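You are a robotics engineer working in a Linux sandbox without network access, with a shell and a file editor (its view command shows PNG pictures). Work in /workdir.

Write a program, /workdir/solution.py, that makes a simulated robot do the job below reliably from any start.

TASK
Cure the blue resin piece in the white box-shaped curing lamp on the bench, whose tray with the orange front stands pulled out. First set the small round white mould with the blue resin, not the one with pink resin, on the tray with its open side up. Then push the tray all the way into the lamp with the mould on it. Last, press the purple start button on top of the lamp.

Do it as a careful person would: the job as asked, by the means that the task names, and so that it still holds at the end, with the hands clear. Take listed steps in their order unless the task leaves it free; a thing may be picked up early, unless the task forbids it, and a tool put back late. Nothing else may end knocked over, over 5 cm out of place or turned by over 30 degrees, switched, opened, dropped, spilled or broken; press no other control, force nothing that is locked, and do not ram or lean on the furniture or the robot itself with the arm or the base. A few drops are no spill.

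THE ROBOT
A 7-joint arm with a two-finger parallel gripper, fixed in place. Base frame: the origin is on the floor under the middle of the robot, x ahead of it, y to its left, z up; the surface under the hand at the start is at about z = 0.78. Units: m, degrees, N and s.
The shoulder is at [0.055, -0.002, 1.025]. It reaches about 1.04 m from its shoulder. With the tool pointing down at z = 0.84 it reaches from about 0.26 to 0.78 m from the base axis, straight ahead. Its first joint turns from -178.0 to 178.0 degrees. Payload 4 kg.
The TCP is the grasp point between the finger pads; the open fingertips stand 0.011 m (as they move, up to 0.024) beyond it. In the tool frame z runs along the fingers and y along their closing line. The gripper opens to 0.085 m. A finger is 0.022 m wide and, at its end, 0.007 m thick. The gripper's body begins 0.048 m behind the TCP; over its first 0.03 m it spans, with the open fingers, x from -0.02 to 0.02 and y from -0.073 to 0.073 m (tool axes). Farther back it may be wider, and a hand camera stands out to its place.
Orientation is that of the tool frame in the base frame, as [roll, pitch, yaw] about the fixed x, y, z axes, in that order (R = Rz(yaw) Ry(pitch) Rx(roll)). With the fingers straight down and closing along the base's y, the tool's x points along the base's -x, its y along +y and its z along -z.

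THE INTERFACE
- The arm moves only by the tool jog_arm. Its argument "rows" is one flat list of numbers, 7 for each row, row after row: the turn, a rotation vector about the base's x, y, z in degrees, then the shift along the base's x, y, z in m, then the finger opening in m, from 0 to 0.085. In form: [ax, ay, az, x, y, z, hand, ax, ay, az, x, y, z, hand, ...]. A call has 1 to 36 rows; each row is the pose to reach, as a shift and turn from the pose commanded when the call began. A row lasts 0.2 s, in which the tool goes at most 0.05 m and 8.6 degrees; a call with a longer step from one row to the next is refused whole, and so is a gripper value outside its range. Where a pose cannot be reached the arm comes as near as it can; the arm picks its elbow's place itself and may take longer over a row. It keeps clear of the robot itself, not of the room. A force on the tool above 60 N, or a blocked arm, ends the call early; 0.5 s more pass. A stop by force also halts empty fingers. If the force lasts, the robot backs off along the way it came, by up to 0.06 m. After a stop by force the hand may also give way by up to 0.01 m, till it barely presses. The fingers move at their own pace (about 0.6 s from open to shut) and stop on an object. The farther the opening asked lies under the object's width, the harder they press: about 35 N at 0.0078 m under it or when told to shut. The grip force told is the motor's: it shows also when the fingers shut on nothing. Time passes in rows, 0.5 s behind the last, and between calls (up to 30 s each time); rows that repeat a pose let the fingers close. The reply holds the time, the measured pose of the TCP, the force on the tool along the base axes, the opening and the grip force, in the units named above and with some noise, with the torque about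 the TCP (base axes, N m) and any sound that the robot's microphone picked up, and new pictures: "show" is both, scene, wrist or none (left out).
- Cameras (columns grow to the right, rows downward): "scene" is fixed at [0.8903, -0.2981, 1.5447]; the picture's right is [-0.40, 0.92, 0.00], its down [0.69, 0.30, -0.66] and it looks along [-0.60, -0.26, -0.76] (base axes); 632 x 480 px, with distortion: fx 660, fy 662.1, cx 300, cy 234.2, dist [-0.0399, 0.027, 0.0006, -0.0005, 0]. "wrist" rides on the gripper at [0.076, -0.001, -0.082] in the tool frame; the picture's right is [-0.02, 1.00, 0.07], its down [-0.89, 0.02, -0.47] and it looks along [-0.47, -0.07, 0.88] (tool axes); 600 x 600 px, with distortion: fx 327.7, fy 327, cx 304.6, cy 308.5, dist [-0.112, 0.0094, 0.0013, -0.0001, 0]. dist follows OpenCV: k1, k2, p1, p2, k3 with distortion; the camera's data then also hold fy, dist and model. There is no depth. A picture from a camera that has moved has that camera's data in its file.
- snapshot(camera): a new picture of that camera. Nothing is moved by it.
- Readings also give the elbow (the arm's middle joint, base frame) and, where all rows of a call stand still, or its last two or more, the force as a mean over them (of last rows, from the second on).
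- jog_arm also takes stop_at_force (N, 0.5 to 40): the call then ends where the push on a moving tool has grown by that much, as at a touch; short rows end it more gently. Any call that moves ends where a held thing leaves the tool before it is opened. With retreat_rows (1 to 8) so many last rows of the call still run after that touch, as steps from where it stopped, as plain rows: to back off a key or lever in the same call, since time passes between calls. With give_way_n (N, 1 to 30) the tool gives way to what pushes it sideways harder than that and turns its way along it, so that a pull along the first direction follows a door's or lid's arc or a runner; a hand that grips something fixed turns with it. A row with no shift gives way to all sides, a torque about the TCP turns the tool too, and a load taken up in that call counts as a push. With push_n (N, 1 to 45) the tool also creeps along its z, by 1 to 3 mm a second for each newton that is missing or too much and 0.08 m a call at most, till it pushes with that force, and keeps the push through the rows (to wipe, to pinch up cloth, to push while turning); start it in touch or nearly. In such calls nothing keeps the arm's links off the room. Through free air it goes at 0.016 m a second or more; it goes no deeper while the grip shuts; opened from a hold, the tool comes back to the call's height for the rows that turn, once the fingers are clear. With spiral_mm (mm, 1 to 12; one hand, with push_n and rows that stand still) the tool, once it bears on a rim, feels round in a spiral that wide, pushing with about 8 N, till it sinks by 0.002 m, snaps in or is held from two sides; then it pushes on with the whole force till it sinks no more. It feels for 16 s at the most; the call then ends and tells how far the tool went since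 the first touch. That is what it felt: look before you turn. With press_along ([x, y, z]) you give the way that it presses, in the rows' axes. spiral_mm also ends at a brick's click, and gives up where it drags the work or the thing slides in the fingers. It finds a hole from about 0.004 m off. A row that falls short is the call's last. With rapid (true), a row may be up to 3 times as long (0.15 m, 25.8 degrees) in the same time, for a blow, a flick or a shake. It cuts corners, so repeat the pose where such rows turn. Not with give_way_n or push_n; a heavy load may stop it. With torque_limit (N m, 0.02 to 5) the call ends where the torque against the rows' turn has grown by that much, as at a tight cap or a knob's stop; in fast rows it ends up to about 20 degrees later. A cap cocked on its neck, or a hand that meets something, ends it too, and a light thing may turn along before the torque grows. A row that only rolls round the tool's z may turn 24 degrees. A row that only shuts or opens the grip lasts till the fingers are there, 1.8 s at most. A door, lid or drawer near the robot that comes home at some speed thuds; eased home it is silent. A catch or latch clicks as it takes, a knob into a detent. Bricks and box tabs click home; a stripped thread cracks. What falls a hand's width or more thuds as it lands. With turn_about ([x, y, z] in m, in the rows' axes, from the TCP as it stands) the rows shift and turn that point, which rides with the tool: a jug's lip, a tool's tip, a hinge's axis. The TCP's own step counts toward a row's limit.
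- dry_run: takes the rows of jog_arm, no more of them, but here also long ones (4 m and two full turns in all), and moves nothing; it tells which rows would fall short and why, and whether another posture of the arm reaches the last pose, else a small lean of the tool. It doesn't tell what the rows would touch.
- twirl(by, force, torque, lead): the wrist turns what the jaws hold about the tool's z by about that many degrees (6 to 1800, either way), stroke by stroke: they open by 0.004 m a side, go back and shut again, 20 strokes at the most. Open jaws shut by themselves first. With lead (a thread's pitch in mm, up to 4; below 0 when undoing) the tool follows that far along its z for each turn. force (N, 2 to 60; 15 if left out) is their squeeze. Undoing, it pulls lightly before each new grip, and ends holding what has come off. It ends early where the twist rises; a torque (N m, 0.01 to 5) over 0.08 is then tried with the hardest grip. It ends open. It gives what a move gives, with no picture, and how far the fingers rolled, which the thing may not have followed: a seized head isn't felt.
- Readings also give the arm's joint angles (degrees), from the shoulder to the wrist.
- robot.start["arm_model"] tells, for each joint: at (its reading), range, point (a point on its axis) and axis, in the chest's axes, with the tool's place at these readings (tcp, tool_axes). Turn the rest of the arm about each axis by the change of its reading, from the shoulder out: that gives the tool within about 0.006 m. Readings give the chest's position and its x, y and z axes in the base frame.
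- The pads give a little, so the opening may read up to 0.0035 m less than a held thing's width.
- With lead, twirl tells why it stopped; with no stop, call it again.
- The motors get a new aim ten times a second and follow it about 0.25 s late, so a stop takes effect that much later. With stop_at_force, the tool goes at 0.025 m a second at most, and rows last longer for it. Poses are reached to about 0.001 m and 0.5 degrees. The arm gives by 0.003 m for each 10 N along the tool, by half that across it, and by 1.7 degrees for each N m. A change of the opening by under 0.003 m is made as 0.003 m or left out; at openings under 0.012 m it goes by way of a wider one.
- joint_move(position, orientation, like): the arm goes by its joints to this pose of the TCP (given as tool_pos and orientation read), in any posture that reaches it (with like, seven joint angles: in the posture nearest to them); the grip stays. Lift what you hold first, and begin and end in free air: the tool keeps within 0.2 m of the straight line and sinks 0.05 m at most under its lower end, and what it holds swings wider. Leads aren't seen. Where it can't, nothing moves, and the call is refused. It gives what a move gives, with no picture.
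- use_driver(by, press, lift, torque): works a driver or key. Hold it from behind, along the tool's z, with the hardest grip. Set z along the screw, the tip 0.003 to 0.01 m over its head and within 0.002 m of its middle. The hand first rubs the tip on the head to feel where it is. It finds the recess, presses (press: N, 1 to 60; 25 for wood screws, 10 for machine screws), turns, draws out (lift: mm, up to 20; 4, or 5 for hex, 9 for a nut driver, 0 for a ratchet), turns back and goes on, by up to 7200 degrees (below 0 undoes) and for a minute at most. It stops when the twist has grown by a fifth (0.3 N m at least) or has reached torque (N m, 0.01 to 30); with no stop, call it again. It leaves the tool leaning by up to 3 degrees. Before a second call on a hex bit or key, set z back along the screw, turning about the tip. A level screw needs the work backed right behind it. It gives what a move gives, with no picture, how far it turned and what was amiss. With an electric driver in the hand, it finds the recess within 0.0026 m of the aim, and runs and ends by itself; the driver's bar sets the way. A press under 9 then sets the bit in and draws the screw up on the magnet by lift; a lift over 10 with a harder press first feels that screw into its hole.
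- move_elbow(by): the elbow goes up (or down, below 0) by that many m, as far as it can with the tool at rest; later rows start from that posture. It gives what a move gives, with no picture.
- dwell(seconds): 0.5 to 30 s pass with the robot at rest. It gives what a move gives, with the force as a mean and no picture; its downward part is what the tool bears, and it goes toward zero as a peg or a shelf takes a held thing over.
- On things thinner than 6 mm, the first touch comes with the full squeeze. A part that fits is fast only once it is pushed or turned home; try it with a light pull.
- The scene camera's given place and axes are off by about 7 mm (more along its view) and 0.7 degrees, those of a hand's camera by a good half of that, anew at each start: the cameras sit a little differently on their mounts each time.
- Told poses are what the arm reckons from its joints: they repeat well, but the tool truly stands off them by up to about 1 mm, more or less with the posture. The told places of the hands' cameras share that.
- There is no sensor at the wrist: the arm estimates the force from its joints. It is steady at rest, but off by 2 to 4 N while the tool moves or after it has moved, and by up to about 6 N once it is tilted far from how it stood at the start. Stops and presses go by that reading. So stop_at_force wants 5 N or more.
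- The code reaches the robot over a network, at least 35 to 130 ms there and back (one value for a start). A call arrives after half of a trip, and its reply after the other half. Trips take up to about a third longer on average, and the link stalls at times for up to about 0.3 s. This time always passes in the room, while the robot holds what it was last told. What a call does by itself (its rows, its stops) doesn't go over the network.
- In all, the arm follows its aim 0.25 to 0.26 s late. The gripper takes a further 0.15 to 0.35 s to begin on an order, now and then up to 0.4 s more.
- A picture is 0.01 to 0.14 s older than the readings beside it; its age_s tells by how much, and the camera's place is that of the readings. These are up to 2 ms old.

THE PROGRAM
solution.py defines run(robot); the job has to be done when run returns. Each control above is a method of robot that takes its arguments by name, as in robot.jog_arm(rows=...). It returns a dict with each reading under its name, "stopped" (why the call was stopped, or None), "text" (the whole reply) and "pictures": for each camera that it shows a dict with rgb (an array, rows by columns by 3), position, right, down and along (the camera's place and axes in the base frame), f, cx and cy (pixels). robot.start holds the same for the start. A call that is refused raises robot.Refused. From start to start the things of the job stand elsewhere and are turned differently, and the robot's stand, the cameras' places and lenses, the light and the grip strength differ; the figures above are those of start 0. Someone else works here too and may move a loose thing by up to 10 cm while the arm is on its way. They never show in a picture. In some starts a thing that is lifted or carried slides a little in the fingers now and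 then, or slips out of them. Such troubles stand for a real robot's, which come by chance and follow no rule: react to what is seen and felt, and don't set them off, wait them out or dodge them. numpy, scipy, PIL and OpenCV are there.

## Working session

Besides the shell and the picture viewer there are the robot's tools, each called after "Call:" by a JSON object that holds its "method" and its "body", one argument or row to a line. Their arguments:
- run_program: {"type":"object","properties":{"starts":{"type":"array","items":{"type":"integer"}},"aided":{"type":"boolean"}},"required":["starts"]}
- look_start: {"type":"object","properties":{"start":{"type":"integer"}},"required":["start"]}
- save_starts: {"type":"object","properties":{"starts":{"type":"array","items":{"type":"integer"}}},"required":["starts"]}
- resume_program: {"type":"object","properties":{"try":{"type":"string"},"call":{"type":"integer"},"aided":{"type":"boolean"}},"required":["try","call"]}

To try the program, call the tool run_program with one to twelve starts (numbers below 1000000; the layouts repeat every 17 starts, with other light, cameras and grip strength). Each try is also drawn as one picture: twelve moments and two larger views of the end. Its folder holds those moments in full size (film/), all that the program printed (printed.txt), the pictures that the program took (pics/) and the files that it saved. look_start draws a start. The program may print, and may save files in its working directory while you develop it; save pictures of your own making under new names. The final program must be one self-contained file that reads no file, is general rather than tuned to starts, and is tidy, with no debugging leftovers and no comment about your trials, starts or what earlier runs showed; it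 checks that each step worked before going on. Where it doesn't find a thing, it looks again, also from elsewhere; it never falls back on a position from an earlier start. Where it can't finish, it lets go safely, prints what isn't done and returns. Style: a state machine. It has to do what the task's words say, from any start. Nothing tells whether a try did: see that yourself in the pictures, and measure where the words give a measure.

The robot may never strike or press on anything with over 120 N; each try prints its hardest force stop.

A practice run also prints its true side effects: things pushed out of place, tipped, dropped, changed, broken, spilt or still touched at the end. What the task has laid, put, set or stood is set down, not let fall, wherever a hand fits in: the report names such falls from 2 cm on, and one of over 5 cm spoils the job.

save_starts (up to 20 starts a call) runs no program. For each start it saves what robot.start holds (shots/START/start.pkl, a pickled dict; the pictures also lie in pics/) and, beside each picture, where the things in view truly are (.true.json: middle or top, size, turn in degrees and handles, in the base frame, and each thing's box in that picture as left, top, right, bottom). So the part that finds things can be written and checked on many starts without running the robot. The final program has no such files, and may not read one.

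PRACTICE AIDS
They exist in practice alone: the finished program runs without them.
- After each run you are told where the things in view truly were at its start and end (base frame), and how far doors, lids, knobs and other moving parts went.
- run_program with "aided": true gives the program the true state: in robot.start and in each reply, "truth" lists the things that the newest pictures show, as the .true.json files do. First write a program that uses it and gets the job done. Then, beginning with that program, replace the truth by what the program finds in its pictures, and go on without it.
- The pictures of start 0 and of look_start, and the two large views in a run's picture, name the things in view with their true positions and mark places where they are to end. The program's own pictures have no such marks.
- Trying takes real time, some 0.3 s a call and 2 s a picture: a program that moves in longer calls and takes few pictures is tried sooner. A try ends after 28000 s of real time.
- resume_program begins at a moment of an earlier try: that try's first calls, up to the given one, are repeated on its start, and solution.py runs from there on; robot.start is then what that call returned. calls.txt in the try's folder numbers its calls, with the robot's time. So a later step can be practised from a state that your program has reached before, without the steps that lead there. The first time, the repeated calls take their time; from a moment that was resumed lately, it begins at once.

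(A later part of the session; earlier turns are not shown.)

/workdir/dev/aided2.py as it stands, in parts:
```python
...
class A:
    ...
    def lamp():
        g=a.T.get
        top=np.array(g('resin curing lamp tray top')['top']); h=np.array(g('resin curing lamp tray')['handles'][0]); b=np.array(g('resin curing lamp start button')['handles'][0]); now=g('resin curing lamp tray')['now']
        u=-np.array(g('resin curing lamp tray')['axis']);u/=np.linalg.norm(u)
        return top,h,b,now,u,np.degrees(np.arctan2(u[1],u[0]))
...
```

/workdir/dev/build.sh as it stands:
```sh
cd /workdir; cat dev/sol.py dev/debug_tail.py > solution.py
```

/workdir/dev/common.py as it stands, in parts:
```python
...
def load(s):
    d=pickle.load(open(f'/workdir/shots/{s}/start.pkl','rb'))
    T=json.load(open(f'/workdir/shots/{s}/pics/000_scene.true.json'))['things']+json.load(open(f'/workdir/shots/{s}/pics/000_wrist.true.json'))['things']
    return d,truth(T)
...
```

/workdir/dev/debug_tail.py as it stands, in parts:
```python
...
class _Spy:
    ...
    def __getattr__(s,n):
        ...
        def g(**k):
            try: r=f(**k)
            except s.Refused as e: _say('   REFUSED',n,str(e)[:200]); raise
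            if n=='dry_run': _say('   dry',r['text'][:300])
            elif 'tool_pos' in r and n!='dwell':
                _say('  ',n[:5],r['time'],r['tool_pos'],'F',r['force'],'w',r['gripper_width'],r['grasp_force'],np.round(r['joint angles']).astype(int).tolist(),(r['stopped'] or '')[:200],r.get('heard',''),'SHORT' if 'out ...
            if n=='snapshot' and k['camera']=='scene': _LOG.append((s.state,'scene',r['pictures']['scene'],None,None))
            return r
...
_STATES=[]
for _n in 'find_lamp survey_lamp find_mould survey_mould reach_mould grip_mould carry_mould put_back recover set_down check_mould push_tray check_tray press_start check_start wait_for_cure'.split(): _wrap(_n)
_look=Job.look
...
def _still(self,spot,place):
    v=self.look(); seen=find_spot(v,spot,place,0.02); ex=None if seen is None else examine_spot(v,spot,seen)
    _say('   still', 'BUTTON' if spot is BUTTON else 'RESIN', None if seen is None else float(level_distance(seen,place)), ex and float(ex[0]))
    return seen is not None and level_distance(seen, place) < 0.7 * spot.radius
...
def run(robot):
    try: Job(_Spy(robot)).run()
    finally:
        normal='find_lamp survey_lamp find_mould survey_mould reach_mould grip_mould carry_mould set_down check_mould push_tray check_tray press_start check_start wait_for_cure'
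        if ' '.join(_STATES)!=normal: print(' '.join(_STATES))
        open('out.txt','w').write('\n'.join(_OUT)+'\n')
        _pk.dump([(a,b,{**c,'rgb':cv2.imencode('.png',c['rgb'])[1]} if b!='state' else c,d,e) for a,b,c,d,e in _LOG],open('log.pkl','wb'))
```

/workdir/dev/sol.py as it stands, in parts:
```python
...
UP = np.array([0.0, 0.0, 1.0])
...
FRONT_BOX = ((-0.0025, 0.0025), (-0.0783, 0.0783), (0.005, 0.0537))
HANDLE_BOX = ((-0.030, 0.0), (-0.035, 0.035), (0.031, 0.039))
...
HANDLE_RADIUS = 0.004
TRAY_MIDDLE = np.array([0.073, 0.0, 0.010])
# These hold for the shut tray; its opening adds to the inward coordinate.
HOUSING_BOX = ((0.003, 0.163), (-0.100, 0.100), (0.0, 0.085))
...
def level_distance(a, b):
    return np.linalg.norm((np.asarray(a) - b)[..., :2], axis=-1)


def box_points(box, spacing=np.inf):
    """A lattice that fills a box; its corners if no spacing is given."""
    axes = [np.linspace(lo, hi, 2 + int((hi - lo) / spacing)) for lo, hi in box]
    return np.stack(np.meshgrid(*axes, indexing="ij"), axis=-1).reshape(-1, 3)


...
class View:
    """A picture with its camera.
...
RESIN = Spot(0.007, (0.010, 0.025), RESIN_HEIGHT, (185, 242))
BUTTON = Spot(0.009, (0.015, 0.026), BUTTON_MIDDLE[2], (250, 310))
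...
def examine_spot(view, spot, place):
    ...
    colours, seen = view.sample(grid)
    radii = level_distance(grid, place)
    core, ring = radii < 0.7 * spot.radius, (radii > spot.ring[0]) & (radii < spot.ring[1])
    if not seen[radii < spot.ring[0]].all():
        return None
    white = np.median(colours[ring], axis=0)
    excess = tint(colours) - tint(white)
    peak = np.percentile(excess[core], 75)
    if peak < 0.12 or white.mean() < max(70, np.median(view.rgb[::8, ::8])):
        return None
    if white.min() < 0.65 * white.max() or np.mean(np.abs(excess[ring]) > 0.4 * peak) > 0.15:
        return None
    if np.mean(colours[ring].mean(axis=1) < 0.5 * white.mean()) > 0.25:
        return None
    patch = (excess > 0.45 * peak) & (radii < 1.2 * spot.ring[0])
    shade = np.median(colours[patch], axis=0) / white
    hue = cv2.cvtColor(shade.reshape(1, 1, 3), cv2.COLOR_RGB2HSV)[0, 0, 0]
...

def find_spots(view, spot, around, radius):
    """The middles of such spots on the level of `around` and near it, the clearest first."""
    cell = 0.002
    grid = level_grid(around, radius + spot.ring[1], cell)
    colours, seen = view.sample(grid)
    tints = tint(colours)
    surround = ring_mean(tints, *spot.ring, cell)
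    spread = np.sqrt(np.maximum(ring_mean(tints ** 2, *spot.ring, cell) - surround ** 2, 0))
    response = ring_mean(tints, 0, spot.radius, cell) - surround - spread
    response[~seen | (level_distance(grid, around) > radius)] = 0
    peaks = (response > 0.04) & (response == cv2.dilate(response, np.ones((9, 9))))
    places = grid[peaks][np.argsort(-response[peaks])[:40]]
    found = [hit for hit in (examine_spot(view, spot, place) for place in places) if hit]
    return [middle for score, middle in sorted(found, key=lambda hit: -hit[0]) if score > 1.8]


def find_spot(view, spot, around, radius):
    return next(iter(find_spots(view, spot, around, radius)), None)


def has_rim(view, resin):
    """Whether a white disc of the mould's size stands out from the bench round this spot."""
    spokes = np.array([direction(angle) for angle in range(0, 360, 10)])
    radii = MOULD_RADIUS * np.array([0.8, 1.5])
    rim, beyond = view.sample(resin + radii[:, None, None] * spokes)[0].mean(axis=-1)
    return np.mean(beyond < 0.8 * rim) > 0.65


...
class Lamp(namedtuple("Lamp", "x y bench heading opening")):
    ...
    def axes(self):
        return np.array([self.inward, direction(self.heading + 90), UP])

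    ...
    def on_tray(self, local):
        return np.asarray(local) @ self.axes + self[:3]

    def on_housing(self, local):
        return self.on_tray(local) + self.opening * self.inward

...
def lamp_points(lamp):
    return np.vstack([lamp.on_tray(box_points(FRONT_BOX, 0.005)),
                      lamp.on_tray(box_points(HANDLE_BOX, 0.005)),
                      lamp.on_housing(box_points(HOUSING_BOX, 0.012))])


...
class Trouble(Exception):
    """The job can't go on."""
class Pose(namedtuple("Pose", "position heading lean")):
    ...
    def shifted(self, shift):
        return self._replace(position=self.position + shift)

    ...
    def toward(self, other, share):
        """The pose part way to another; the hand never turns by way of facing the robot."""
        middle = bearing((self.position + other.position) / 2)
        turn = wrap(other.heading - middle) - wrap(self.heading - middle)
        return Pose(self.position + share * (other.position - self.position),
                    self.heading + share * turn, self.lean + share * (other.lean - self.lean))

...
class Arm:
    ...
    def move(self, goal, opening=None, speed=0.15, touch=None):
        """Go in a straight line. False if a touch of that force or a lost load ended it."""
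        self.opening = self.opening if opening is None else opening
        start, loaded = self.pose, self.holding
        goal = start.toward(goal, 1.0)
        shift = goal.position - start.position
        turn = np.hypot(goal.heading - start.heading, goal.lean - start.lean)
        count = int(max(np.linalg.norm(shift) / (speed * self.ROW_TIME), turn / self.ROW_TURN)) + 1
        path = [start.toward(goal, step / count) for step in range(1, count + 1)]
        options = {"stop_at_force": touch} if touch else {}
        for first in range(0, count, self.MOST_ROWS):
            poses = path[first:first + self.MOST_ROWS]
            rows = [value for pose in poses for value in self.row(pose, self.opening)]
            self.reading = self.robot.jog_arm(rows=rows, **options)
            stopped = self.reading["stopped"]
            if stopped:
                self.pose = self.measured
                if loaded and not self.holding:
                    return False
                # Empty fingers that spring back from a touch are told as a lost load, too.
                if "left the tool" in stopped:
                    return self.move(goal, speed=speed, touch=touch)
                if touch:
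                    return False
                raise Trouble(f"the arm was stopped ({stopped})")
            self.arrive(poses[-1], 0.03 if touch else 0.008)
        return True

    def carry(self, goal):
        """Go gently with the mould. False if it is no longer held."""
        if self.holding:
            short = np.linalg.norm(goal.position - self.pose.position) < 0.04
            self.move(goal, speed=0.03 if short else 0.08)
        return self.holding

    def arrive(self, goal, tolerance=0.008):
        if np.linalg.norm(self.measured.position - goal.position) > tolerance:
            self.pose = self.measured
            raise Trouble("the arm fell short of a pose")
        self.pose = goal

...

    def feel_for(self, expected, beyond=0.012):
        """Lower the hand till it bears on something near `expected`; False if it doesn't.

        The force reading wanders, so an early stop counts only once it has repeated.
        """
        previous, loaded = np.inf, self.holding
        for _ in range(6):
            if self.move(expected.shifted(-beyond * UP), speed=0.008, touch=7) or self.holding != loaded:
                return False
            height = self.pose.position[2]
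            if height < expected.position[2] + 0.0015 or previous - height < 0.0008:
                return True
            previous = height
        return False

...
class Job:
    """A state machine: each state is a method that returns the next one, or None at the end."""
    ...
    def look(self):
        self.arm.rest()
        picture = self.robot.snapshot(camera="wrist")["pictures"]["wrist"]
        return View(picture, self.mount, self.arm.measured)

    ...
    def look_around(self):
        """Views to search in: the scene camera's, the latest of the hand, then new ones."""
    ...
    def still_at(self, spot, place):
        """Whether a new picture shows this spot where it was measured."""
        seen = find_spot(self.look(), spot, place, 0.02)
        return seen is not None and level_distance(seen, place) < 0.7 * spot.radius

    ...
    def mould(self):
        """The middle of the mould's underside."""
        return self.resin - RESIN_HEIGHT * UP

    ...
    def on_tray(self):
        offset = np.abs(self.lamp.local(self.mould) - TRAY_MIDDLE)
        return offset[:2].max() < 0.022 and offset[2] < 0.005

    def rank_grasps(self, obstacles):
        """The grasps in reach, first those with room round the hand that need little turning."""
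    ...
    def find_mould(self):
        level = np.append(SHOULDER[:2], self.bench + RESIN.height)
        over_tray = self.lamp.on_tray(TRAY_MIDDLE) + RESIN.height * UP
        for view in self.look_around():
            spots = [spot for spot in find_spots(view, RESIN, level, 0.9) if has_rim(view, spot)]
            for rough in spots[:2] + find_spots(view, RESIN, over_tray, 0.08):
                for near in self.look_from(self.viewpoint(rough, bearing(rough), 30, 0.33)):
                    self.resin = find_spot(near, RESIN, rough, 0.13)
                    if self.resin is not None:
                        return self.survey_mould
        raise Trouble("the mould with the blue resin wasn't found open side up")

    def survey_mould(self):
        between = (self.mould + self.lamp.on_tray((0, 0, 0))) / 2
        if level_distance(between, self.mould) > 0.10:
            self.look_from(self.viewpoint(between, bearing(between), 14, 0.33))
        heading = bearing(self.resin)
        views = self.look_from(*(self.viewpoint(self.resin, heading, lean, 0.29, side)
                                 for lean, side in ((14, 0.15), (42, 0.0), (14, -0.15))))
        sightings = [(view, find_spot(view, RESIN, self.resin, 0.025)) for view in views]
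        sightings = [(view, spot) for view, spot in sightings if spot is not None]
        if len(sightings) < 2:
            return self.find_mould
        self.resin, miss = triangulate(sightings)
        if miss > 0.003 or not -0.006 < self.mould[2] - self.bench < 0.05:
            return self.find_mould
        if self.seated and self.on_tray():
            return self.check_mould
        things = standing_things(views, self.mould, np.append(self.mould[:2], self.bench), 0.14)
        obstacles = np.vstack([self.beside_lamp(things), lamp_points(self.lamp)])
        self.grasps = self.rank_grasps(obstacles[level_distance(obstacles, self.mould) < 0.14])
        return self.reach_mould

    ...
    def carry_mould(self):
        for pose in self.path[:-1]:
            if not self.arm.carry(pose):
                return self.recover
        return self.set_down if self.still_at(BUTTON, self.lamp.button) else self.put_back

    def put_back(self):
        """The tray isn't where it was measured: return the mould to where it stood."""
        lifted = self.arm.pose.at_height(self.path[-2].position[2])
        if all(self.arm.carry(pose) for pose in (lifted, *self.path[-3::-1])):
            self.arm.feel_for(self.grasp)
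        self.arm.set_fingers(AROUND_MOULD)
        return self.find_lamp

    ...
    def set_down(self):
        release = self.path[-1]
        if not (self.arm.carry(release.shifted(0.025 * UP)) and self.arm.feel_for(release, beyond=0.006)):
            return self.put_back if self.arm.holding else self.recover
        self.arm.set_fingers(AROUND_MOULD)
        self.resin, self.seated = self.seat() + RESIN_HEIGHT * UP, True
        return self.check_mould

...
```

```bash
cd /workdir && python - <<'EOF'
p='dev/sol.py'; s=open(p).read()
def rep(a,b):
    global s
    assert s.count(a)==1,(s.count(a),a)
    s=s.replace(a,b)
rep('''            stopped = self.reading["stopped"]
            if stopped:
                self.pose = self.measured
                if loaded and not self.holding:
                    return False
                # Empty fingers that spring back from a touch are told as a lost load, too.
                if "left the tool" in stopped:
                    return self.move(goal, speed=speed, touch=touch)
                if touch:
                    return False
                raise Trouble(f"the arm was stopped ({stopped})")
            self.arrive(poses[-1], 0.03 if touch else 0.008)
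        return True
''','''            stopped = self.reading["stopped"]
            if not stopped:
                self.arrive(poses[-1], 0.03 if touch else 0.008)
                continue
            self.pose = self.measured
            if "as much as was asked" in stopped:
                share = (self.pose.position - start.position) @ shift / (shift @ shift + 1e-12)
                self.pose = start.toward(goal, share)
                return False
            if "left the tool" not in stopped:
                raise Trouble(f"the arm was stopped ({stopped})")
            # Empty fingers that spring back from a touch are told as a lost load, too.
            return self.holding == loaded and self.move(goal, speed=speed, touch=touch)
        return True
''')
rep('''    def feel_for(self, expected, beyond=0.012):''','''    def feel_for(self, expected):''')
rep('''expected.shifted(-beyond * UP)''','''expected.shifted(-0.012 * UP)''')
rep('''        return self.set_down if self.still_at(BUTTON, self.lamp.button) else self.put_back
''','''        return self.confirm_lamp

    def confirm_lamp(self):
        """See that the lamp hasn't moved; glare can hide its button from one place."""
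        for left in (0.0, -0.04):
            if not self.arm.carry(self.path[-2].shifted(left * self.lamp.axes[1])):
                return self.recover
            if self.still_at(BUTTON, self.lamp.button):
                return self.set_down
        return self.put_back
''')
rep('''        for pose in self.path[:-1]:
            if not self.arm.carry(pose):
                return self.recover
        return self.confirm_lamp
''','''        return self.confirm_lamp if self.arm.carry(*self.path[:-1]) else self.recover
''')
rep('''        if all(self.arm.carry(pose) for pose in (lifted, *self.path[-3::-1])):
''','''        if self.arm.carry(lifted, *self.path[-2::-1]):
''')
rep('''        release = self.path[-1]
        if not (self.arm.carry(release.shifted(0.025 * UP)) and self.arm.feel_for(release, beyond=0.006)):
''','''        over_tray, release = self.path[-2:]
        if not (self.arm.carry(over_tray, release.shifted(0.025 * UP)) and self.arm.feel_for(release)):
''')
rep('''    def carry(self, goal):
        """Go gently with the mould. False if it is no longer held."""
        if self.holding:
            short = np.linalg.norm(goal.position - self.pose.position) < 0.04
            self.move(goal, speed=0.03 if short else 0.08)
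        return self.holding
''','''    def carry(self, *poses):
        """Go gently through poses with the mould. False if it is no longer held."""
        for pose in poses:
            if self.holding:
                short = np.linalg.norm(pose.position - self.pose.position) < 0.04
                self.move(pose, speed=0.03 if short else 0.08)
        return self.holding
''')
rep('''    if peak < 0.12 or white''','''    if peak < 0.06 or white''')
rep('''def find_spots(view, spot, around, radius):''','''def find_spots(view, spot, around, radius, least_score=1.8):''')
rep('''if score > 1.8]''','''if score > least_score]''')
rep('''def find_spot(view, spot, around, radius):
    return next(iter(find_spots(view, spot, around, radius)), None)
''','''def find_spot(view, spot, around, radius, **options):
    return next(iter(find_spots(view, spot, around, radius, **options)), None)
''')
rep('''        seen = find_spot(self.look(), spot, place, 0.02)
''','''        seen = find_spot(self.look(), spot, place, 0.02, least_score=0.9)
''')
open(p,'w').write(s)
p='dev/debug_tail.py'; s=open(p).read()
rep("(r['stopped'] or '')[:200]","(r['stopped'] or '')[:40]")
rep("find_spot(v,spot,place,0.02)","find_spot(v,spot,place,0.02,least_score=0.9)")
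rep("carry_mould put_back","carry_mould confirm_lamp put_back")
rep("grip_mould carry_mould set_down","grip_mould carry_mould confirm_lamp set_down")
open(p,'w').write(s)
EOF
sh dev/build.sh && python -c "import solution"; cat dev/t_start.py | head -30; cd dev && python t_start.py | tail -30 | cut -c1-200
```

```text
from common import *
import sol,time
from sol import *
res={}
t0=time.time()
for s in range(80):
    d,t=load(s)
    for c,p in d['pictures'].items():
        v=View(p)
        for k,sp in (('m',RESIN),('b',BUTTON)):
            f=find_spot(v,sp,np.array([0.06,0,0.78+sp.height]),1.0)
            st='none' if f is None else 'ok' if level_distance(f,t[k])<0.06 else 'WRONG'
            res.setdefault((c,k,st),[]).append(s if st!='WRONG' else (s,f[:2].round(2).tolist()))
for k,v in sorted(res.items()): print(k,len(v),v if k[2]!='ok' else '')
print((time.time()-t0)/320)
('scene', 'b', 'ok') 80 
('scene', 'm', 'WRONG') 2 [(4, [0.89, 0.07]), (47, [0.96, 0.07])]
('scene', 'm', 'ok') 78 
('wrist', 'b', 'none') 50 [0, 3, 4, 5, 7, 8, 9, 10, 11, 12, 13, 14, 18, 24, 25, 26, 27, 28, 29, 31, 32, 33, 34, 35, 37, 40, 41, 42, 43, 45, 46, 47, 50, 51, 52, 53, 54, 56, 58, 62, 63, 64, 68, 70, 71, 
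('wrist', 'b', 'ok') 30 
('wrist', 'm', 'WRONG') 8 [(6, [0.93, -0.0]), (7, [0.97, -0.01]), (14, [0.95, 0.18]), (28, [0.95, 0.07]), (37, [0.92, 0.02]), (58, [0.97, -0.01]), (70, [0.88, 0.05]), (75, [0.97, -0.01])]
('wrist', 'm', 'none') 7 [13, 22, 40, 45, 55, 57, 63]
('wrist', 'm', 'ok') 65 
0.17445664554834367
```

```bash
cd /workdir && sed -n '/STATE carry_mould/,/STATE find_mould/p' runs/011_start114/out.txt | awk '/STATE find_mould/{exit} {print}' | sed 's/ \[[-0-9, ]*\] / /; s/; the comm.*//; s/jog_a//'; grep "  mould" runs/011_start114/out.txt; python - <<'EOF'
p='dev/sol.py'; s=open(p).read()
def rep(a,b):
    global s
    assert s.count(a)==1,(s.count(a),a)
    s=s.replace(a,b)
rep('''TRAY_MIDDLE = np''','''TRAY_BOX = ((0.0, 0.146), (-0.075, 0.075), (0.006, 0.010))
TRAY_MIDDLE = np''')
rep('''    return np.vstack([lamp.on_tray(box_points(FRONT_BOX, 0.005)),
                      lamp.on_tray(box_points(HANDLE_BOX, 0.005)),
                      lamp.on_housing(box_points(HOUSING_BOX, 0.012))])
''','''    tray = np.vstack([box_points(box, 0.005) for box in (FRONT_BOX, HANDLE_BOX, TRAY_BOX)])
    return np.vstack([lamp.on_tray(tray), lamp.on_housing(box_points(HOUSING_BOX, 0.012))])
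''')
rep('''        over_tray = self.lamp.on_tray(TRAY_MIDDLE) + RESIN.height * UP
        for view in self.look_around():
            spots = [spot for spot in find_spots(view, RESIN, level, 0.9) if has_rim(view, spot)]
            for rough in spots[:2] + find_spots(view, RESIN, over_tray, 0.08):
''','''        white_tray = self.lamp.on_tray(TRAY_MIDDLE)
        for view in self.look_around():
            spots = [spot for spot in find_spots(view, RESIN, level, 0.85)
                     if has_rim(view, spot) or level_distance(spot, white_tray) < 0.16]
            for rough in spots[:2]:
''')
rep('''        self.grasps = self.rank_grasps(obstacles[level_distance(obstacles, self.mould) < 0.14])
''','''        near = (level_distance(obstacles, self.mould) < 0.14) & (obstacles[:, 2] > self.mould[2] + 0.003)
        self.grasps = self.rank_grasps(obstacles[near])
''')
open(p,'w').write(s)
EOF
cat > dev/t8.py <<'EOF'
from common import *
import sol
from sol import *
res={}
for s in range(80):
    d,t=load(s)
    for c,p in d['pictures'].items():
        v=View(p)
        f=[q for q in find_spots(v,RESIN,np.array([0.06,0,t['z0']+RESIN.height]),0.85) if has_rim(v,q) or level_distance(q,t['top'])<0.16]
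        st='none' if not f else 'ok' if level_distance(f[0],t['m'])<0.06 else 'WRONG'
        res.setdefault((c,st,len(f)),[]).append(s)
for k,v in sorted(res.items()): print(k,len(v),v if k[1]!='ok' else '')
print([x for x in t['all'] if 'tray' in x['name']][:2])
EOF
cd dev; python t8.py
```

```text
STATE carry_mould
    68.5 [0.0789, -0.4398, 0.8078] F [-1.3, -0.6, -2.6] w 0.0521 25.6   
    70.6 [0.0705, -0.4296, 0.8798] F [-3.4, 0.1, -3.3] w 0.0516 32.3   
    73.1 [0.2093, -0.5102, 0.8787] F [-2.5, -1.3, 1.2] w 0.0463 0.0 stopped in row 11: the held thing left the tool
STATE recover
    74.2 [0.2094, -0.5102, 0.8784] F [-1.6, -1.6, 1.1] w 0.0756 0.0   
    75.6 [0.1976, -0.4953, 0.9699] F [-3.1, -0.3, -1.2] w 0.0751 0.1   
    76.7 [0.1977, -0.4955, 0.9701] F [-2.8, 0.1, -0.8] w 0.0852 0.0   
  mould [0.0811, -0.4427, 0.7837] grasp None
  mould [0.188, -0.4969, 0.7834] grasp (-50, 12)
  mould [0.4122, -0.6306, 0.7898] grasp (-50, 12)
('scene', 'none', 0) 1 [55]
('scene', 'ok', 1) 79 
('wrist', 'WRONG', 1) 1 [28]
('wrist', 'none', 0) 11 [6, 7, 13, 22, 40, 45, 55, 57, 58, 63, 75]
('wrist', 'ok', 1) 68 
[{'name': 'resin curing lamp tray top', 'top': [0.532, -0.536, 0.789], 'size': [0.13, 0.12], 'yaw': -133.0}, {'name': 'resin curing lamp tray', 'centre': [0.515, -0.521, 0.794], 'handles': [[0.46, -0.468, 0.814]], 'moves': 'slides', 'axis': [-0.73, 0.69, 0.0], 'now': 0.1218, 'shut_open': [0.0, 0.125], 'box': [172, 319, 315, 460]}]
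```

```bash
cd /workdir && python - <<'EOF'
import pickle
V={55:(0.045,0.030,0.010),40:(0.070,-0.032,0.010),41:(0.055,-0.125,0.0),42:(-0.036,0.072,0.0),43:(0.055,0.125,0.0),44:(-0.062,-0.01,0.0)}
M={round(float(pickle.load(open(f'shots/{s}/start.pkl','rb'))['pictures']['scene']['cx']),1):v for s,v in V.items()}
M={(round(float(p['f']),1),round(float(p['cx']),1)):V[s] for s in V for p in [pickle.load(open(f'shots/{s}/start.pkl','rb'))['pictures']['scene']]}
print(M)
open('dev/sabotage.py','w').write(f'''
_M={M}
_seat=Job.seat; _sd=Job.set_down; _first=[True]
def _seat2(self):
    p=self.robot.start['pictures']['scene']
    return self.lamp.on_tray(_M[(round(float(p['f']),1),round(float(p['cx']),1))]) if _first[0] else _seat(self)
Job.seat=_seat2
_cl=Job.confirm_lamp
def confirm_lamp(self): return self.set_down if _first[0] else _cl(self)
Job.confirm_lamp=confirm_lamp
def set_down(self):
    r=_sd(self)
    if _first[0]:
        _first[0]=False; self.seated=False; return self.recover
    return r
Job.set_down=set_down
def push_tray(self): return None
Job.push_tray=push_tray
''')
EOF
cat dev/sol.py dev/debug_tail.py dev/sabotage.py > solution.py; python -c "import solution"
```

```text
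{(569.9, 321.0): (0.045, 0.03, 0.01), (530.2, 318.1): (0.07, -0.032, 0.01), (632.2, 308.2): (0.055, -0.125, 0.0), (542.1, 335.0): (-0.036, 0.072, 0.0), (514.1, 311.6): (0.055, 0.125, 0.0), (640.6, 315.6): (-0.062, -0.01, 0.0)}
```

Call:
{"method": "run_program", "body": {
  "starts": [55,40,41,42,43,44],
  "aided": true
}}

```text
start 55: the program ran to its end; ended at 185 s after 101 calls; force stops 0; side effects: none; picture: runs/012_start55/film.png
truly, at the start (base frame, m): resin mould middle [0.241, -0.192, 0.797], turned -94.0 degrees; resin curing lamp tray top top [0.468, -0.529, 0.799], turned -134.0 degrees; resin curing lamp tray middle [0.452, -0.513, 0.804], slid to 0.125 (shut 0.0, open 0.125); resin curing lamp start button middle [0.487, -0.632, 0.876], slid to -0.0 (shut 0.0, open 0.003); resin mould middle [0.117, -0.452, 0.797], turned -44.0 degrees; leather patch middle [0.049, -0.539, 0.79], turned -33.0 degrees; leather patch middle [-0.035, -0.596, 0.79], turned -51.0 degrees; embossing roller bed middle [0.134, -0.692, 0.827], slid to 0.0 (shut 0.0, open 0.175)
truly, at the end (base frame, m): resin mould middle [0.468, -0.529, 0.807], turned -17.0 degrees; resin curing lamp tray top top [0.469, -0.53, 0.799], turned -134.0 degrees; resin curing lamp tray middle [0.452, -0.514, 0.804], slid to 0.1243 (shut 0.0, open 0.125); resin curing lamp start button middle [0.487, -0.632, 0.876], slid to -0.0 (shut 0.0, open 0.003); paint bottle middle [0.446, -0.328, 0.838], turned -43.0 degrees; paint bottle middle [0.468, -0.201, 0.838], turned -3.0 degrees; resin mould middle [0.117, -0.452, 0.797], turned -44.0 degrees; stamping top drawer middle [0.226, -0.359, 0.65], slid to 0.0 (shut 0.0, open 0.39); leather patch middle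 [0.049, -0.539, 0.79], turned -33.0 degrees; paint shaker power switch middle [0.65, -0.375, 0.835], turned to -0.0 degrees (shut 0.0, open 48.0); resin curing lamp middle [0.565, -0.624, 0.831], turned -134.0 degrees; embossing roller bed middle [0.134, -0.692, 0.827], slid to 0.0 (shut 0.0, open 0.175); bead dish middle [0.595, -0.142, 0.81], turned -44.0 degrees; paint shaker cup middle [0.711, -0.374, 0.865], turned to 0.0 degrees (shut 0.0, open 360.0); embossing roller middle [0.202, -0.758, 0.851], turned -134.0 degrees; paint shaker middle [0.711, -0.374, 0.821], turned -134.0 degrees
truly, parts that move: resin curing lamp tray slides from 0 (shut) to 125 (open) mm: 125 at the start, 124.3 to 125 on the way, 124.3 at the end; resin curing lamp start button slides from 0 (shut) to 3 (open) mm: -0 at the start, -0 to -0 on the way, -0 at the end; embossing roller bed slides from 0 (shut) to 175 (open) mm: 0 at the start, 0 to 0 on the way, 0 at the end; paint shaker power switch turns from 0 (shut) to 48 (open) degrees: -0 at the start, -0 to -0 on the way, -0 at the end; stamping top drawer slides from 0 (shut) to 390 (open) mm: 0 at the start, 0 to 0 on the way, 0 at the end; embossing roller crank turns from 0 (shut) to 450 (open) degrees: 0 at the start, 0 to 0 on the way, 0 at the end; paint shaker cup turns from 0 (shut) to 360 (open) degrees: 0 at the start, 0 to 0 on the way, 0 at the end; stamping second drawer slides from 0 (shut) to 390 (open) mm: 0 at the start, 0 to 0 on the way, 0 at the end
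Done: the mould is on the tray, the tray is in and the lamp was started.
find_lamp survey_lamp find_mould survey_mould reach_mould grip_mould carry_mould set_down recover find_mould survey_mould reach_mould grip_mould carry_mould confirm_lamp set_down check_mould

start 40: the program ran to its end; ended at 139 s after 92 calls; force stops 0; side effects: mould1 tipped; picture: runs/012_start40/film.png
truly, at the start (base frame, m): resin mould middle [0.027, -0.348, 0.79], turned 173.0 degrees; resin curing lamp tray top top [0.461, -0.568, 0.792], turned -139.0 degrees; resin curing lamp tray middle [0.446, -0.551, 0.797], slid to 0.1152 (shut 0.0, open 0.125); resin curing lamp start button middle [0.464, -0.665, 0.869], slid to -0.0 (shut 0.0, open 0.003); paint bottle middle [0.397, -0.32, 0.831], turned -49.0 degrees; paint bottle middle [0.519, -0.254, 0.831], turned -49.0 degrees; bead dish middle [0.613, -0.186, 0.804], turned -49.0 degrees; paint shaker power switch middle [0.648, -0.423, 0.829], turned to -0.0 degrees (shut 0.0, open 48.0); lid middle [0.704, -0.101, 0.861], turned -139.0 degrees
truly, at the end (base frame, m): resin mould middle [0.103, -0.308, 0.79], turned 143.0 degrees; resin curing lamp tray top top [0.461, -0.568, 0.792], turned -139.0 degrees; resin curing lamp tray middle [0.446, -0.551, 0.797], slid to 0.1152 (shut 0.0, open 0.125); resin curing lamp start button middle [0.464, -0.665, 0.869], slid to -0.0 (shut 0.0, open 0.003); lid middle [0.704, -0.101, 0.861], turned -139.0 degrees; pony bead jar middle [0.704, -0.101, 0.823], turned -139.0 degrees; bead dish middle [0.613, -0.186, 0.804], turned -49.0 degrees; paint bottle middle [0.519, -0.254, 0.831], turned -49.0 degrees; invoice middle [0.811, 0.097, 0.782], its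 own corners [[0.635, 0.075, 0.782], [0.788, -0.078, 0.782], [0.986, 0.119, 0.782], [0.833, 0.272, 0.782]], 100% lying open; brush water pot middle [0.766, -0.219, 0.824], turned -49.0 degrees; bag topper middle [0.598, 0.337, 0.782], its own corners [[0.544, 0.36, 0.782], [0.601, 0.278, 0.782], [0.601, 0.278, 0.783], [0.544, 0.36, 0.783]], 56% lying open; lid middle [0.892, -0.15, 0.823], turned -49.0 degrees
truly, parts that move: resin curing lamp tray slides from 0 (shut) to 125 (open) mm: 115.2 at the start, 115.2 to 115.2 on the way, 115.2 at the end; resin curing lamp start button slides from 0 (shut) to 3 (open) mm: -0 at the start, -0 to -0 on the way, -0 at the end; paint shaker power switch turns from 0 (shut) to 48 (open) degrees: -0 at the start, -0 to -0 on the way, -0 at the end; stamping top drawer slides from 0 (shut) to 390 (open) mm: 0 at the start, 0 to 0 on the way, 0 at the end; embossing roller bed slides from 0 (shut) to 175 (open) mm: 0 at the start, 0 to 0 on the way, 0 at the end; embossing roller crank turns from 0 (shut) to 450 (open) degrees: 0 at the start, 0 to 0 on the way, 0 at the end; paint shaker cup turns from 0 (shut) to 360 (open) degrees: 0 at the start, 0 to 0 on the way, 0 at the end; stamping second drawer slides from 0 (shut) to 390 (open) mm: 0 at the start, 0 to 0 on the way, 0 at the end
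Not done: setting the mould on the tray, pushing the tray in, starting the lamp; the mould with the blue resin wasn't found open side up.
find_lamp survey_lamp find_mould survey_mould reach_mould grip_mould carry_mould recover find_mould

start 41: the program ran to its end; ended at 349 s after 218 calls; force stops 0; side effects: none; picture: runs/012_start41/film.png
truly, at the start (base frame, m): resin mould middle [0.121, -0.49, 0.79], turned -131.0 degrees; resin curing lamp tray top top [0.513, -0.604, 0.792], turned -137.0 degrees; resin curing lamp tray middle [0.497, -0.587, 0.797], slid to 0.1183 (shut 0.0, open 0.125); resin curing lamp start button middle [0.523, -0.702, 0.869], slid to -0.0 (shut 0.0, open 0.003); resin mould middle [0.281, -0.552, 0.79], turned -47.0 degrees; paint bottle middle [0.458, -0.31, 0.831], turned -4.0 degrees; leather patch middle [0.209, -0.636, 0.783], turned -36.0 degrees
truly, at the end (base frame, m): resin mould middle [0.408, -0.677, 0.79], turned 174.0 degrees; resin curing lamp tray top top [0.513, -0.604, 0.792], turned -137.0 degrees; resin curing lamp tray middle [0.497, -0.587, 0.797], slid to 0.1183 (shut 0.0, open 0.125); resin curing lamp start button middle [0.523, -0.702, 0.869], slid to -0.0 (shut 0.0, open 0.003); resin curing lamp middle [0.601, -0.697, 0.824], turned -137.0 degrees; resin mould middle [0.281, -0.552, 0.79], turned -47.0 degrees; embossing roller bed middle [0.308, -0.764, 0.82], slid to 0.0 (shut 0.0, open 0.175); leather patch middle [0.209, -0.636, 0.783], turned -36.0 degrees; embossing roller crank middle [0.297, -0.862, 0.86], turned to 0.0 degrees (shut 0.0, open 450.0); embossing roller middle [0.323, -0.858, 0.844], turned -171.0 degrees; paint bottle middle [0.458,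 -0.31, 0.831], turned -4.0 degrees; paint shaker power switch middle [0.697, -0.453, 0.828], turned to -0.0 degrees (shut 0.0, open 48.0); resin curing lamp plug middle [0.715, -0.819, 0.892], turned -137.0 degrees; resin curing lamp cord middle [0.692, -0.795, 0.812]; leather patch middle [0.122, -0.69, 0.783], turned -54.0 degrees; paint bottle middle [0.561, -0.289, 0.831], turned -47.0 degrees
truly, parts that move: resin curing lamp tray slides from 0 (shut) to 125 (open) mm: 118.3 at the start, 118.3 to 118.3 on the way, 118.3 at the end; resin curing lamp start button slides from 0 (shut) to 3 (open) mm: -0 at the start, -0 to -0 on the way, -0 at the end; embossing roller bed slides from 0 (shut) to 175 (open) mm: 0 at the start, 0 to 0 on the way, 0 at the end; paint shaker power switch turns from 0 (shut) to 48 (open) degrees: -0 at the start, -0 to -0 on the way, -0 at the end; stamping top drawer slides from 0 (shut) to 390 (open) mm: 0 at the start, 0 to 0 on the way, 0 at the end; paint shaker cup turns from 0 (shut) to 360 (open) degrees: 0 at the start, 0 to 0 on the way, 0 at the end; embossing roller crank turns from 0 (shut) to 450 (open) degrees: 0 at the start, 0 to 0 on the way, 0 at the end; stamping second drawer slides from 0 (shut) to 390 (open) mm: 0 at the start, 0 to 0 on the way, 0 at the end
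Not done: setting the mould on the tray, pushing the tray in, starting the lamp; the step find_mould kept failing.
find_lamp survey_lamp find_mould survey_mould reach_mould grip_mould carry_mould set_down recover find_mould survey_mould reach_mould grip_mould find_mould survey_mould reach_mould grip_mould find_mould survey_mould reach_mould grip_mould find_mould survey_mould reach_mould grip_mould find_mould survey_mould reach_mould grip_mould find_mould survey_mould reach_mould grip_mould find_mould survey_mould reach_mould grip_mould

start 42: the program ran to its end; ended at 217 s after 137 calls; force stops 0; side effects: none; picture: runs/012_start42/film.png
truly, at the start (base frame, m): resin mould middle [0.194, -0.385, 0.787], turned -93.0 degrees; resin curing lamp tray top top [0.575, -0.489, 0.789], turned -130.0 degrees; resin curing lamp tray middle [0.557, -0.474, 0.794], slid to 0.125 (shut 0.0, open 0.125); resin curing lamp start button middle [0.602, -0.59, 0.866], slid to -0.0 (shut 0.0, open 0.003)
truly, at the end (base frame, m): resin mould middle [0.574, -0.489, 0.797], turned -55.0 degrees; resin curing lamp tray top top [0.575, -0.489, 0.789], turned -130.0 degrees; resin curing lamp tray middle [0.557, -0.474, 0.794], slid to 0.1249 (shut 0.0, open 0.125); resin curing lamp start button middle [0.602, -0.59, 0.866], slid to -0.0 (shut 0.0, open 0.003); paint bottle middle [0.506, -0.285, 0.828], turned -36.0 degrees; resin mould middle [0.336, -0.537, 0.787], turned -40.0 degrees; paint bottle middle [0.59, -0.175, 0.828], turned -40.0 degrees; leather patch middle [0.28, -0.611, 0.78], turned -28.0 degrees; paint shaker power switch middle [0.745, -0.322, 0.825], turned to -0.0 degrees (shut 0.0, open 48.0); resin curing lamp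 middle [0.678, -0.576, 0.821], turned -130.0 degrees; paint shaker cup middle [0.805, -0.316, 0.855], turned to 0.0 degrees (shut 0.0, open 360.0); bead dish middle [0.672, -0.094, 0.799], turned -40.0 degrees; paint shaker middle [0.805, -0.316, 0.811], turned -130.0 degrees
truly, parts that move: resin curing lamp tray slides from 0 (shut) to 125 (open) mm: 125 at the start, 124.9 to 125 on the way, 124.9 at the end; resin curing lamp start button slides from 0 (shut) to 3 (open) mm: -0 at the start, -0 to -0 on the way, -0 at the end; stamping top drawer slides from 0 (shut) to 390 (open) mm: 0 at the start, 0 to 0 on the way, 0 at the end; paint shaker power switch turns from 0 (shut) to 48 (open) degrees: -0 at the start, -0 to -0 on the way, -0 at the end; embossing roller bed slides from 0 (shut) to 175 (open) mm: 0 at the start, 0 to 0 on the way, 0 at the end; embossing roller crank turns from 0 (shut) to 450 (open) degrees: 0 at the start, 0 to 0 on the way, 0 at the end; paint shaker cup turns from 0 (shut) to 360 (open) degrees: 0 at the start, 0 to 0 on the way, 0 at the end; resin drawer slides from 0 (shut) to 390 (open) mm: 0 at the start, 0 to 0 on the way, 0 at the end
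Done: the mould is on the tray, the tray is in and the lamp was started.
find_lamp survey_lamp find_mould survey_mould reach_mould grip_mould carry_mould recover find_mould survey_mould reach_mould grip_mould carry_mould set_down recover find_mould survey_mould reach_mould grip_mould carry_mould confirm_lamp set_down check_mould

start 43: the program ran to its end; ended at 183 s after 107 calls; force stops 0; side effects: none; picture: runs/012_start43/film.png
truly, at the start (base frame, m): resin mould middle [0.159, -0.31, 0.781], turned 9.0 degrees; resin curing lamp tray top top [0.48, -0.619, 0.783], turned -139.0 degrees; resin curing lamp tray middle [0.464, -0.602, 0.788], slid to 0.125 (shut 0.0, open 0.125); resin curing lamp start button middle [0.49, -0.723, 0.86], slid to -0.0 (shut 0.0, open 0.003); resin mould middle [0.123, -0.5, 0.781], turned -49.0 degrees; leather patch middle [0.048, -0.582, 0.775], turned -38.0 degrees; embossing roller bed middle [0.122, -0.694, 0.811], slid to 0.0 (shut 0.0, open 0.175); leather patch middle [-0.04, -0.633, 0.775], turned -56.0 degrees; paint bottle middle [0.523, -0.408, 0.822], turned -70.0 degrees; embossing roller crank middle [0.141, -0.791, 0.851], turned to 0.0 degrees (shut 0.0, open 450.0); stamping top drawer middle [0.251, -0.431, 0.635], slid to 0.0 (shut 0.0, open 0.39)
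truly, at the end (base frame, m): resin mould middle [0.479, -0.618, 0.791], turned -54.0 degrees; resin curing lamp tray top top [0.48, -0.62, 0.783], turned -139.0 degrees; resin curing lamp tray middle [0.465, -0.602, 0.788], slid to 0.1241 (shut 0.0, open 0.125); resin curing lamp start button middle [0.49, -0.723, 0.86], slid to -0.0 (shut 0.0, open 0.003); paint bottle middle [0.523, -0.408, 0.822], turned -70.0 degrees; paint bottle middle [0.543, -0.311, 0.822], turned -49.0 degrees; resin mould middle [0.123, -0.5, 0.781], turned -49.0 degrees; embossing roller bed middle [0.122, -0.694, 0.811], slid to 0.0 (shut 0.0, open 0.175); paint shaker power switch middle [0.673, -0.48, 0.819], turned to -0.0 degrees (shut 0.0, open 48.0); stamping top drawer middle [0.251, -0.431, 0.635], slid to 0.0 (shut 0.0, open 0.39); resin curing lamp middle [0.568, -0.721, 0.815], turned -139.0 degrees; leather patch middle [0.048, -0.582, 0.775], turned -38.0 degrees; embossing roller middle [0.165, -0.779, 0.835], turned -153.0 degrees; embossing roller crank middle [0.141, -0.791, 0.851], turned to 0.0 degrees (shut 0.0, open 450.0); paint shaker cup middle [0.733, -0.484, 0.85], turned to 0.0 degrees (shut 0.0, open 360.0); bead dish middle [0.636, -0.243, 0.793], turned -49.0 degrees
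truly, parts that move: resin curing lamp tray slides from 0 (shut) to 125 (open) mm: 125 at the start, 124.1 to 125 on the way, 124.1 at the end; resin curing lamp start button slides from 0 (shut) to 3 (open) mm: -0 at the start, -0 to -0 on the way, -0 at the end; embossing roller bed slides from 0 (shut) to 175 (open) mm: 0 at the start, 0 to 0 on the way, 0 at the end; embossing roller crank turns from 0 (shut) to 450 (open) degrees: 0 at the start, 0 to 0 on the way, 0 at the end; stamping top drawer slides from 0 (shut) to 390 (open) mm: 0 at the start, 0 to 0 on the way, 0 at the end; paint shaker power switch turns from 0 (shut) to 48 (open) degrees: -0 at the start, -0 to -0 on the way, -0 at the end; paint shaker cup turns from 0 (shut) to 360 (open) degrees: 0 at the start, 0 to 0 on the way, 0 at the end; stamping second drawer slides from 0 (shut) to 390 (open) mm: 0 at the start, 0 to 0 on the way, 0 at the end
Done: the mould is on the tray, the tray is in and the lamp was started.
find_lamp survey_lamp find_mould survey_mould reach_mould grip_mould carry_mould set_down recover find_mould survey_mould reach_mould grip_mould carry_mould confirm_lamp set_down check_mould

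start 44: the program ran to its end; ended at 193 s after 119 calls; force stops 0; side effects: none; picture: runs/012_start44/film.png
truly, at the start (base frame, m): resin mould middle [0.461, -0.424, 0.795], turned 70.0 degrees; resin curing lamp tray top top [0.517, -0.6, 0.797], turned -133.0 degrees; resin curing lamp tray middle [0.501, -0.584, 0.803], slid to 0.1197 (shut 0.0, open 0.125); resin curing lamp start button middle [0.534, -0.698, 0.875], slid to -0.0 (shut 0.0, open 0.003); paint bottle middle [0.439, -0.311, 0.836], turned -18.0 degrees; paint bottle middle [0.592, -0.318, 0.836], turned -1.0 degrees
truly, at the end (base frame, m): resin mould middle [0.518, -0.599, 0.805], turned 86.0 degrees; resin curing lamp tray top top [0.517, -0.6, 0.797], turned -133.0 degrees; resin curing lamp tray middle [0.501, -0.584, 0.803], slid to 0.1196 (shut 0.0, open 0.125); resin curing lamp start button middle [0.534, -0.698, 0.874], slid to -0.0 (shut 0.0, open 0.003); paint bottle middle [0.439, -0.311, 0.836], turned -18.0 degrees; resin mould middle [0.218, -0.633, 0.795], turned -43.0 degrees; paint bottle middle [0.592, -0.318, 0.836], turned -1.0 degrees; paint shaker power switch middle [0.692, -0.439, 0.834], turned to -0.0 degrees (shut 0.0, open 48.0); resin curing lamp middle [0.612, -0.689, 0.83], turned -133.0 degrees; leather patch middle [0.152, -0.722, 0.789], turned -32.0 degrees; bead dish middle [0.632, -0.207, 0.807], turned -43.0 degrees; paint shaker cup middle [0.753, -0.437, 0.864], turned to 0.0 degrees (shut 0.0, open 360.0); paint shaker middle [0.753, -0.437, 0.82], turned -133.0 degrees
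truly, parts that move: resin curing lamp tray slides from 0 (shut) to 125 (open) mm: 119.7 at the start, 119.6 to 119.7 on the way, 119.6 at the end; resin curing lamp start button slides from 0 (shut) to 3 (open) mm: -0 at the start, -0 to -0 on the way, -0 at the end; paint shaker power switch turns from 0 (shut) to 48 (open) degrees: -0 at the start, -0 to -0 on the way, -0 at the end; stamping top drawer slides from 0 (shut) to 390 (open) mm: 0 at the start, 0 to 0 on the way, 0 at the end; paint shaker cup turns from 0 (shut) to 360 (open) degrees: 0 at the start, 0 to 0 on the way, 0 at the end; embossing roller bed slides from 0 (shut) to 175 (open) mm: 0 at the start, 0 to 0 on the way, 0 at the end; embossing roller crank turns from 0 (shut) to 450 (open) degrees: 0 at the start, 0 to 0 on the way, 0 at the end
Done: the mould is on the tray, the tray is in and the lamp was started.
find_lamp survey_lamp find_mould survey_mould reach_mould find_mould survey_mould reach_mould grip_mould carry_mould set_down recover find_mould survey_mould reach_mould grip_mould carry_mould confirm_lamp set_down check_mould
```

```bash
cd /workdir && F='s/ \[[-0-9, ]*\] / /; s/: the .*//; s/jog_a//'; for s in 40 42; do echo == $s; sed -n '/STATE grip_mould/,$p' runs/012_start$s/out.txt | awk '/STATE recover/{exit} {print}' | sed "$F"; done; echo == 41; sed -n '/STATE recover/,$p' runs/012_start41/out.txt | sed -n '/  mould/,$p' | head -12 | sed 's/: the .*//; s/jog_a//'; ls runs/012_start40/pics | tr '\n' ' '
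```

```text
== 40
STATE grip_mould
    69.0 [0.0258, -0.3463, 0.8072] F [1.4, 2.2, -0.6] w 0.0751 0.0   
    71.6 [0.0257, -0.3468, 0.7975] F [-0.4, 1.7, 0.3] w 0.0751 0.5 stopped in row 10
    72.4 [0.0257, -0.347, 0.805] F [0.2, -1.6, -2.1] w 0.0751 0.0   
   still RESIN 0.0012 5.3798
    75.7 [0.0259, -0.3467, 0.8052] F [0.9, 0.5, -0.1] w 0.0523 13.3   
STATE carry_mould
    76.5 [0.0259, -0.347, 0.8103] F [0.4, 1.8, -2.0] w 0.0523 13.5   
    78.3 [0.0203, -0.3401, 0.8929] F [1.7, 2.7, -3.3] w 0.0523 12.9   
    80.1 [0.1032, -0.3893, 0.8924] F [-0.6, 1.6, 0.8] w 0.0456 0.1 stopped in row 7
== 42
STATE grip_mould
    62.8 [0.1923, -0.3823, 0.8067] F [-0.2, -0.7, 0.1] w 0.0753 0.1   
    65.7 [0.1922, -0.3829, 0.7951] F [-1.6, 0.3, 0.5] w 0.0753 0.6 stopped in row 11
    66.4 [0.1924, -0.3822, 0.8032] F [-0.5, -1.7, -0.3] w 0.0753 0.1   
   still RESIN 0.0007 6.2699
    69.3 [0.1921, -0.3825, 0.8037] F [-0.9, -1.3, 1.3] w 0.0516 26.6   
STATE carry_mould
    70.1 [0.1921, -0.3824, 0.8078] F [0.1, -0.7, -2.7] w 0.0516 22.8   
    71.4 [0.1824, -0.3742, 0.8723] F [-0.8, -0.1, -0.5] w 0.0464 0.0 stopped in row 5
== 41
  mould [0.4086, -0.6773, 0.7844] grasp (9, 16)
STATE reach_mould
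   joint 120.3 [0.4331, -0.6096, 0.9723] F [0.2, -1.2, -1.6] w 0.0853 0.1 [-50, 53, 2, 41, 17, 75, -61]   
   dry every row is in reach
    122.8 [0.4137, -0.663, 0.8328] F [-0.7, -0.4, -0.1] w 0.0752 0.1 [-54, 64, 4, 43, 17, 62, -61]   
   still RESIN 0.0003 7.4742
  carry height 0.09
STATE grip_mould
    125.7 [0.4131, -0.6656, 0.8245] F [-2.2, 0.8, 0.6] w 0.076 1.8 [-54, 65, 4, 42, 16, 62, -61] stopped in row 5
    127.5 [0.4134, -0.6659, 0.8246] F [-1.6, 0.4, 0.6] w 0.0756 1.0 [-54, 65, 4, 41, 16, 62, -61] stopped in row 6
    129.1 [0.4128, -0.666, 0.8247] F [-0.4, -0.1, 0.9] w 0.0756 0.8 [-54, 65, 4, 41, 16, 62, -61] stopped in row 5
STATE find_mould
000_scene.json 000_scene.png 000_wrist.json 000_wrist.png 001_scene.json 001_scene.png 005_wrist.json 005_wrist.png 009_wrist.json 009_wrist.png 013_wrist.json 013_wrist.png 016_wrist.json 016_wrist.png 021_wrist.json 021_wrist.png 022_scene.json 022_scene.png 026_wrist.json 026_wrist.png 029_wrist.json 029_wrist.png 033_wrist.json 033_wrist.png 037_wrist.json 037_wrist.png 040_wrist.json 040_wrist.png 046_wrist.json 046_wrist.png 052_wrist.json 052_wrist.png 065_wrist.json 065_wrist.png 066_scene.json 066_scene.png 069_wrist.json 069_wrist.png 073_wrist.json 073_wrist.png 076_wrist.json 076_wrist.png 080_wrist.json 080_wrist.png 083_wrist.json 083_wrist.png 087_wrist.json 087_wrist.png 090_wrist.json 090_wrist.png 094_wrist.json 094_wrist.png 097_wrist.json 097_wrist.png 101_wrist.json 101_wrist.png 104_wrist.json 104_wrist.png 108_wrist.json 108_wrist.png 111_wrist.json 111_wrist.png 
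```

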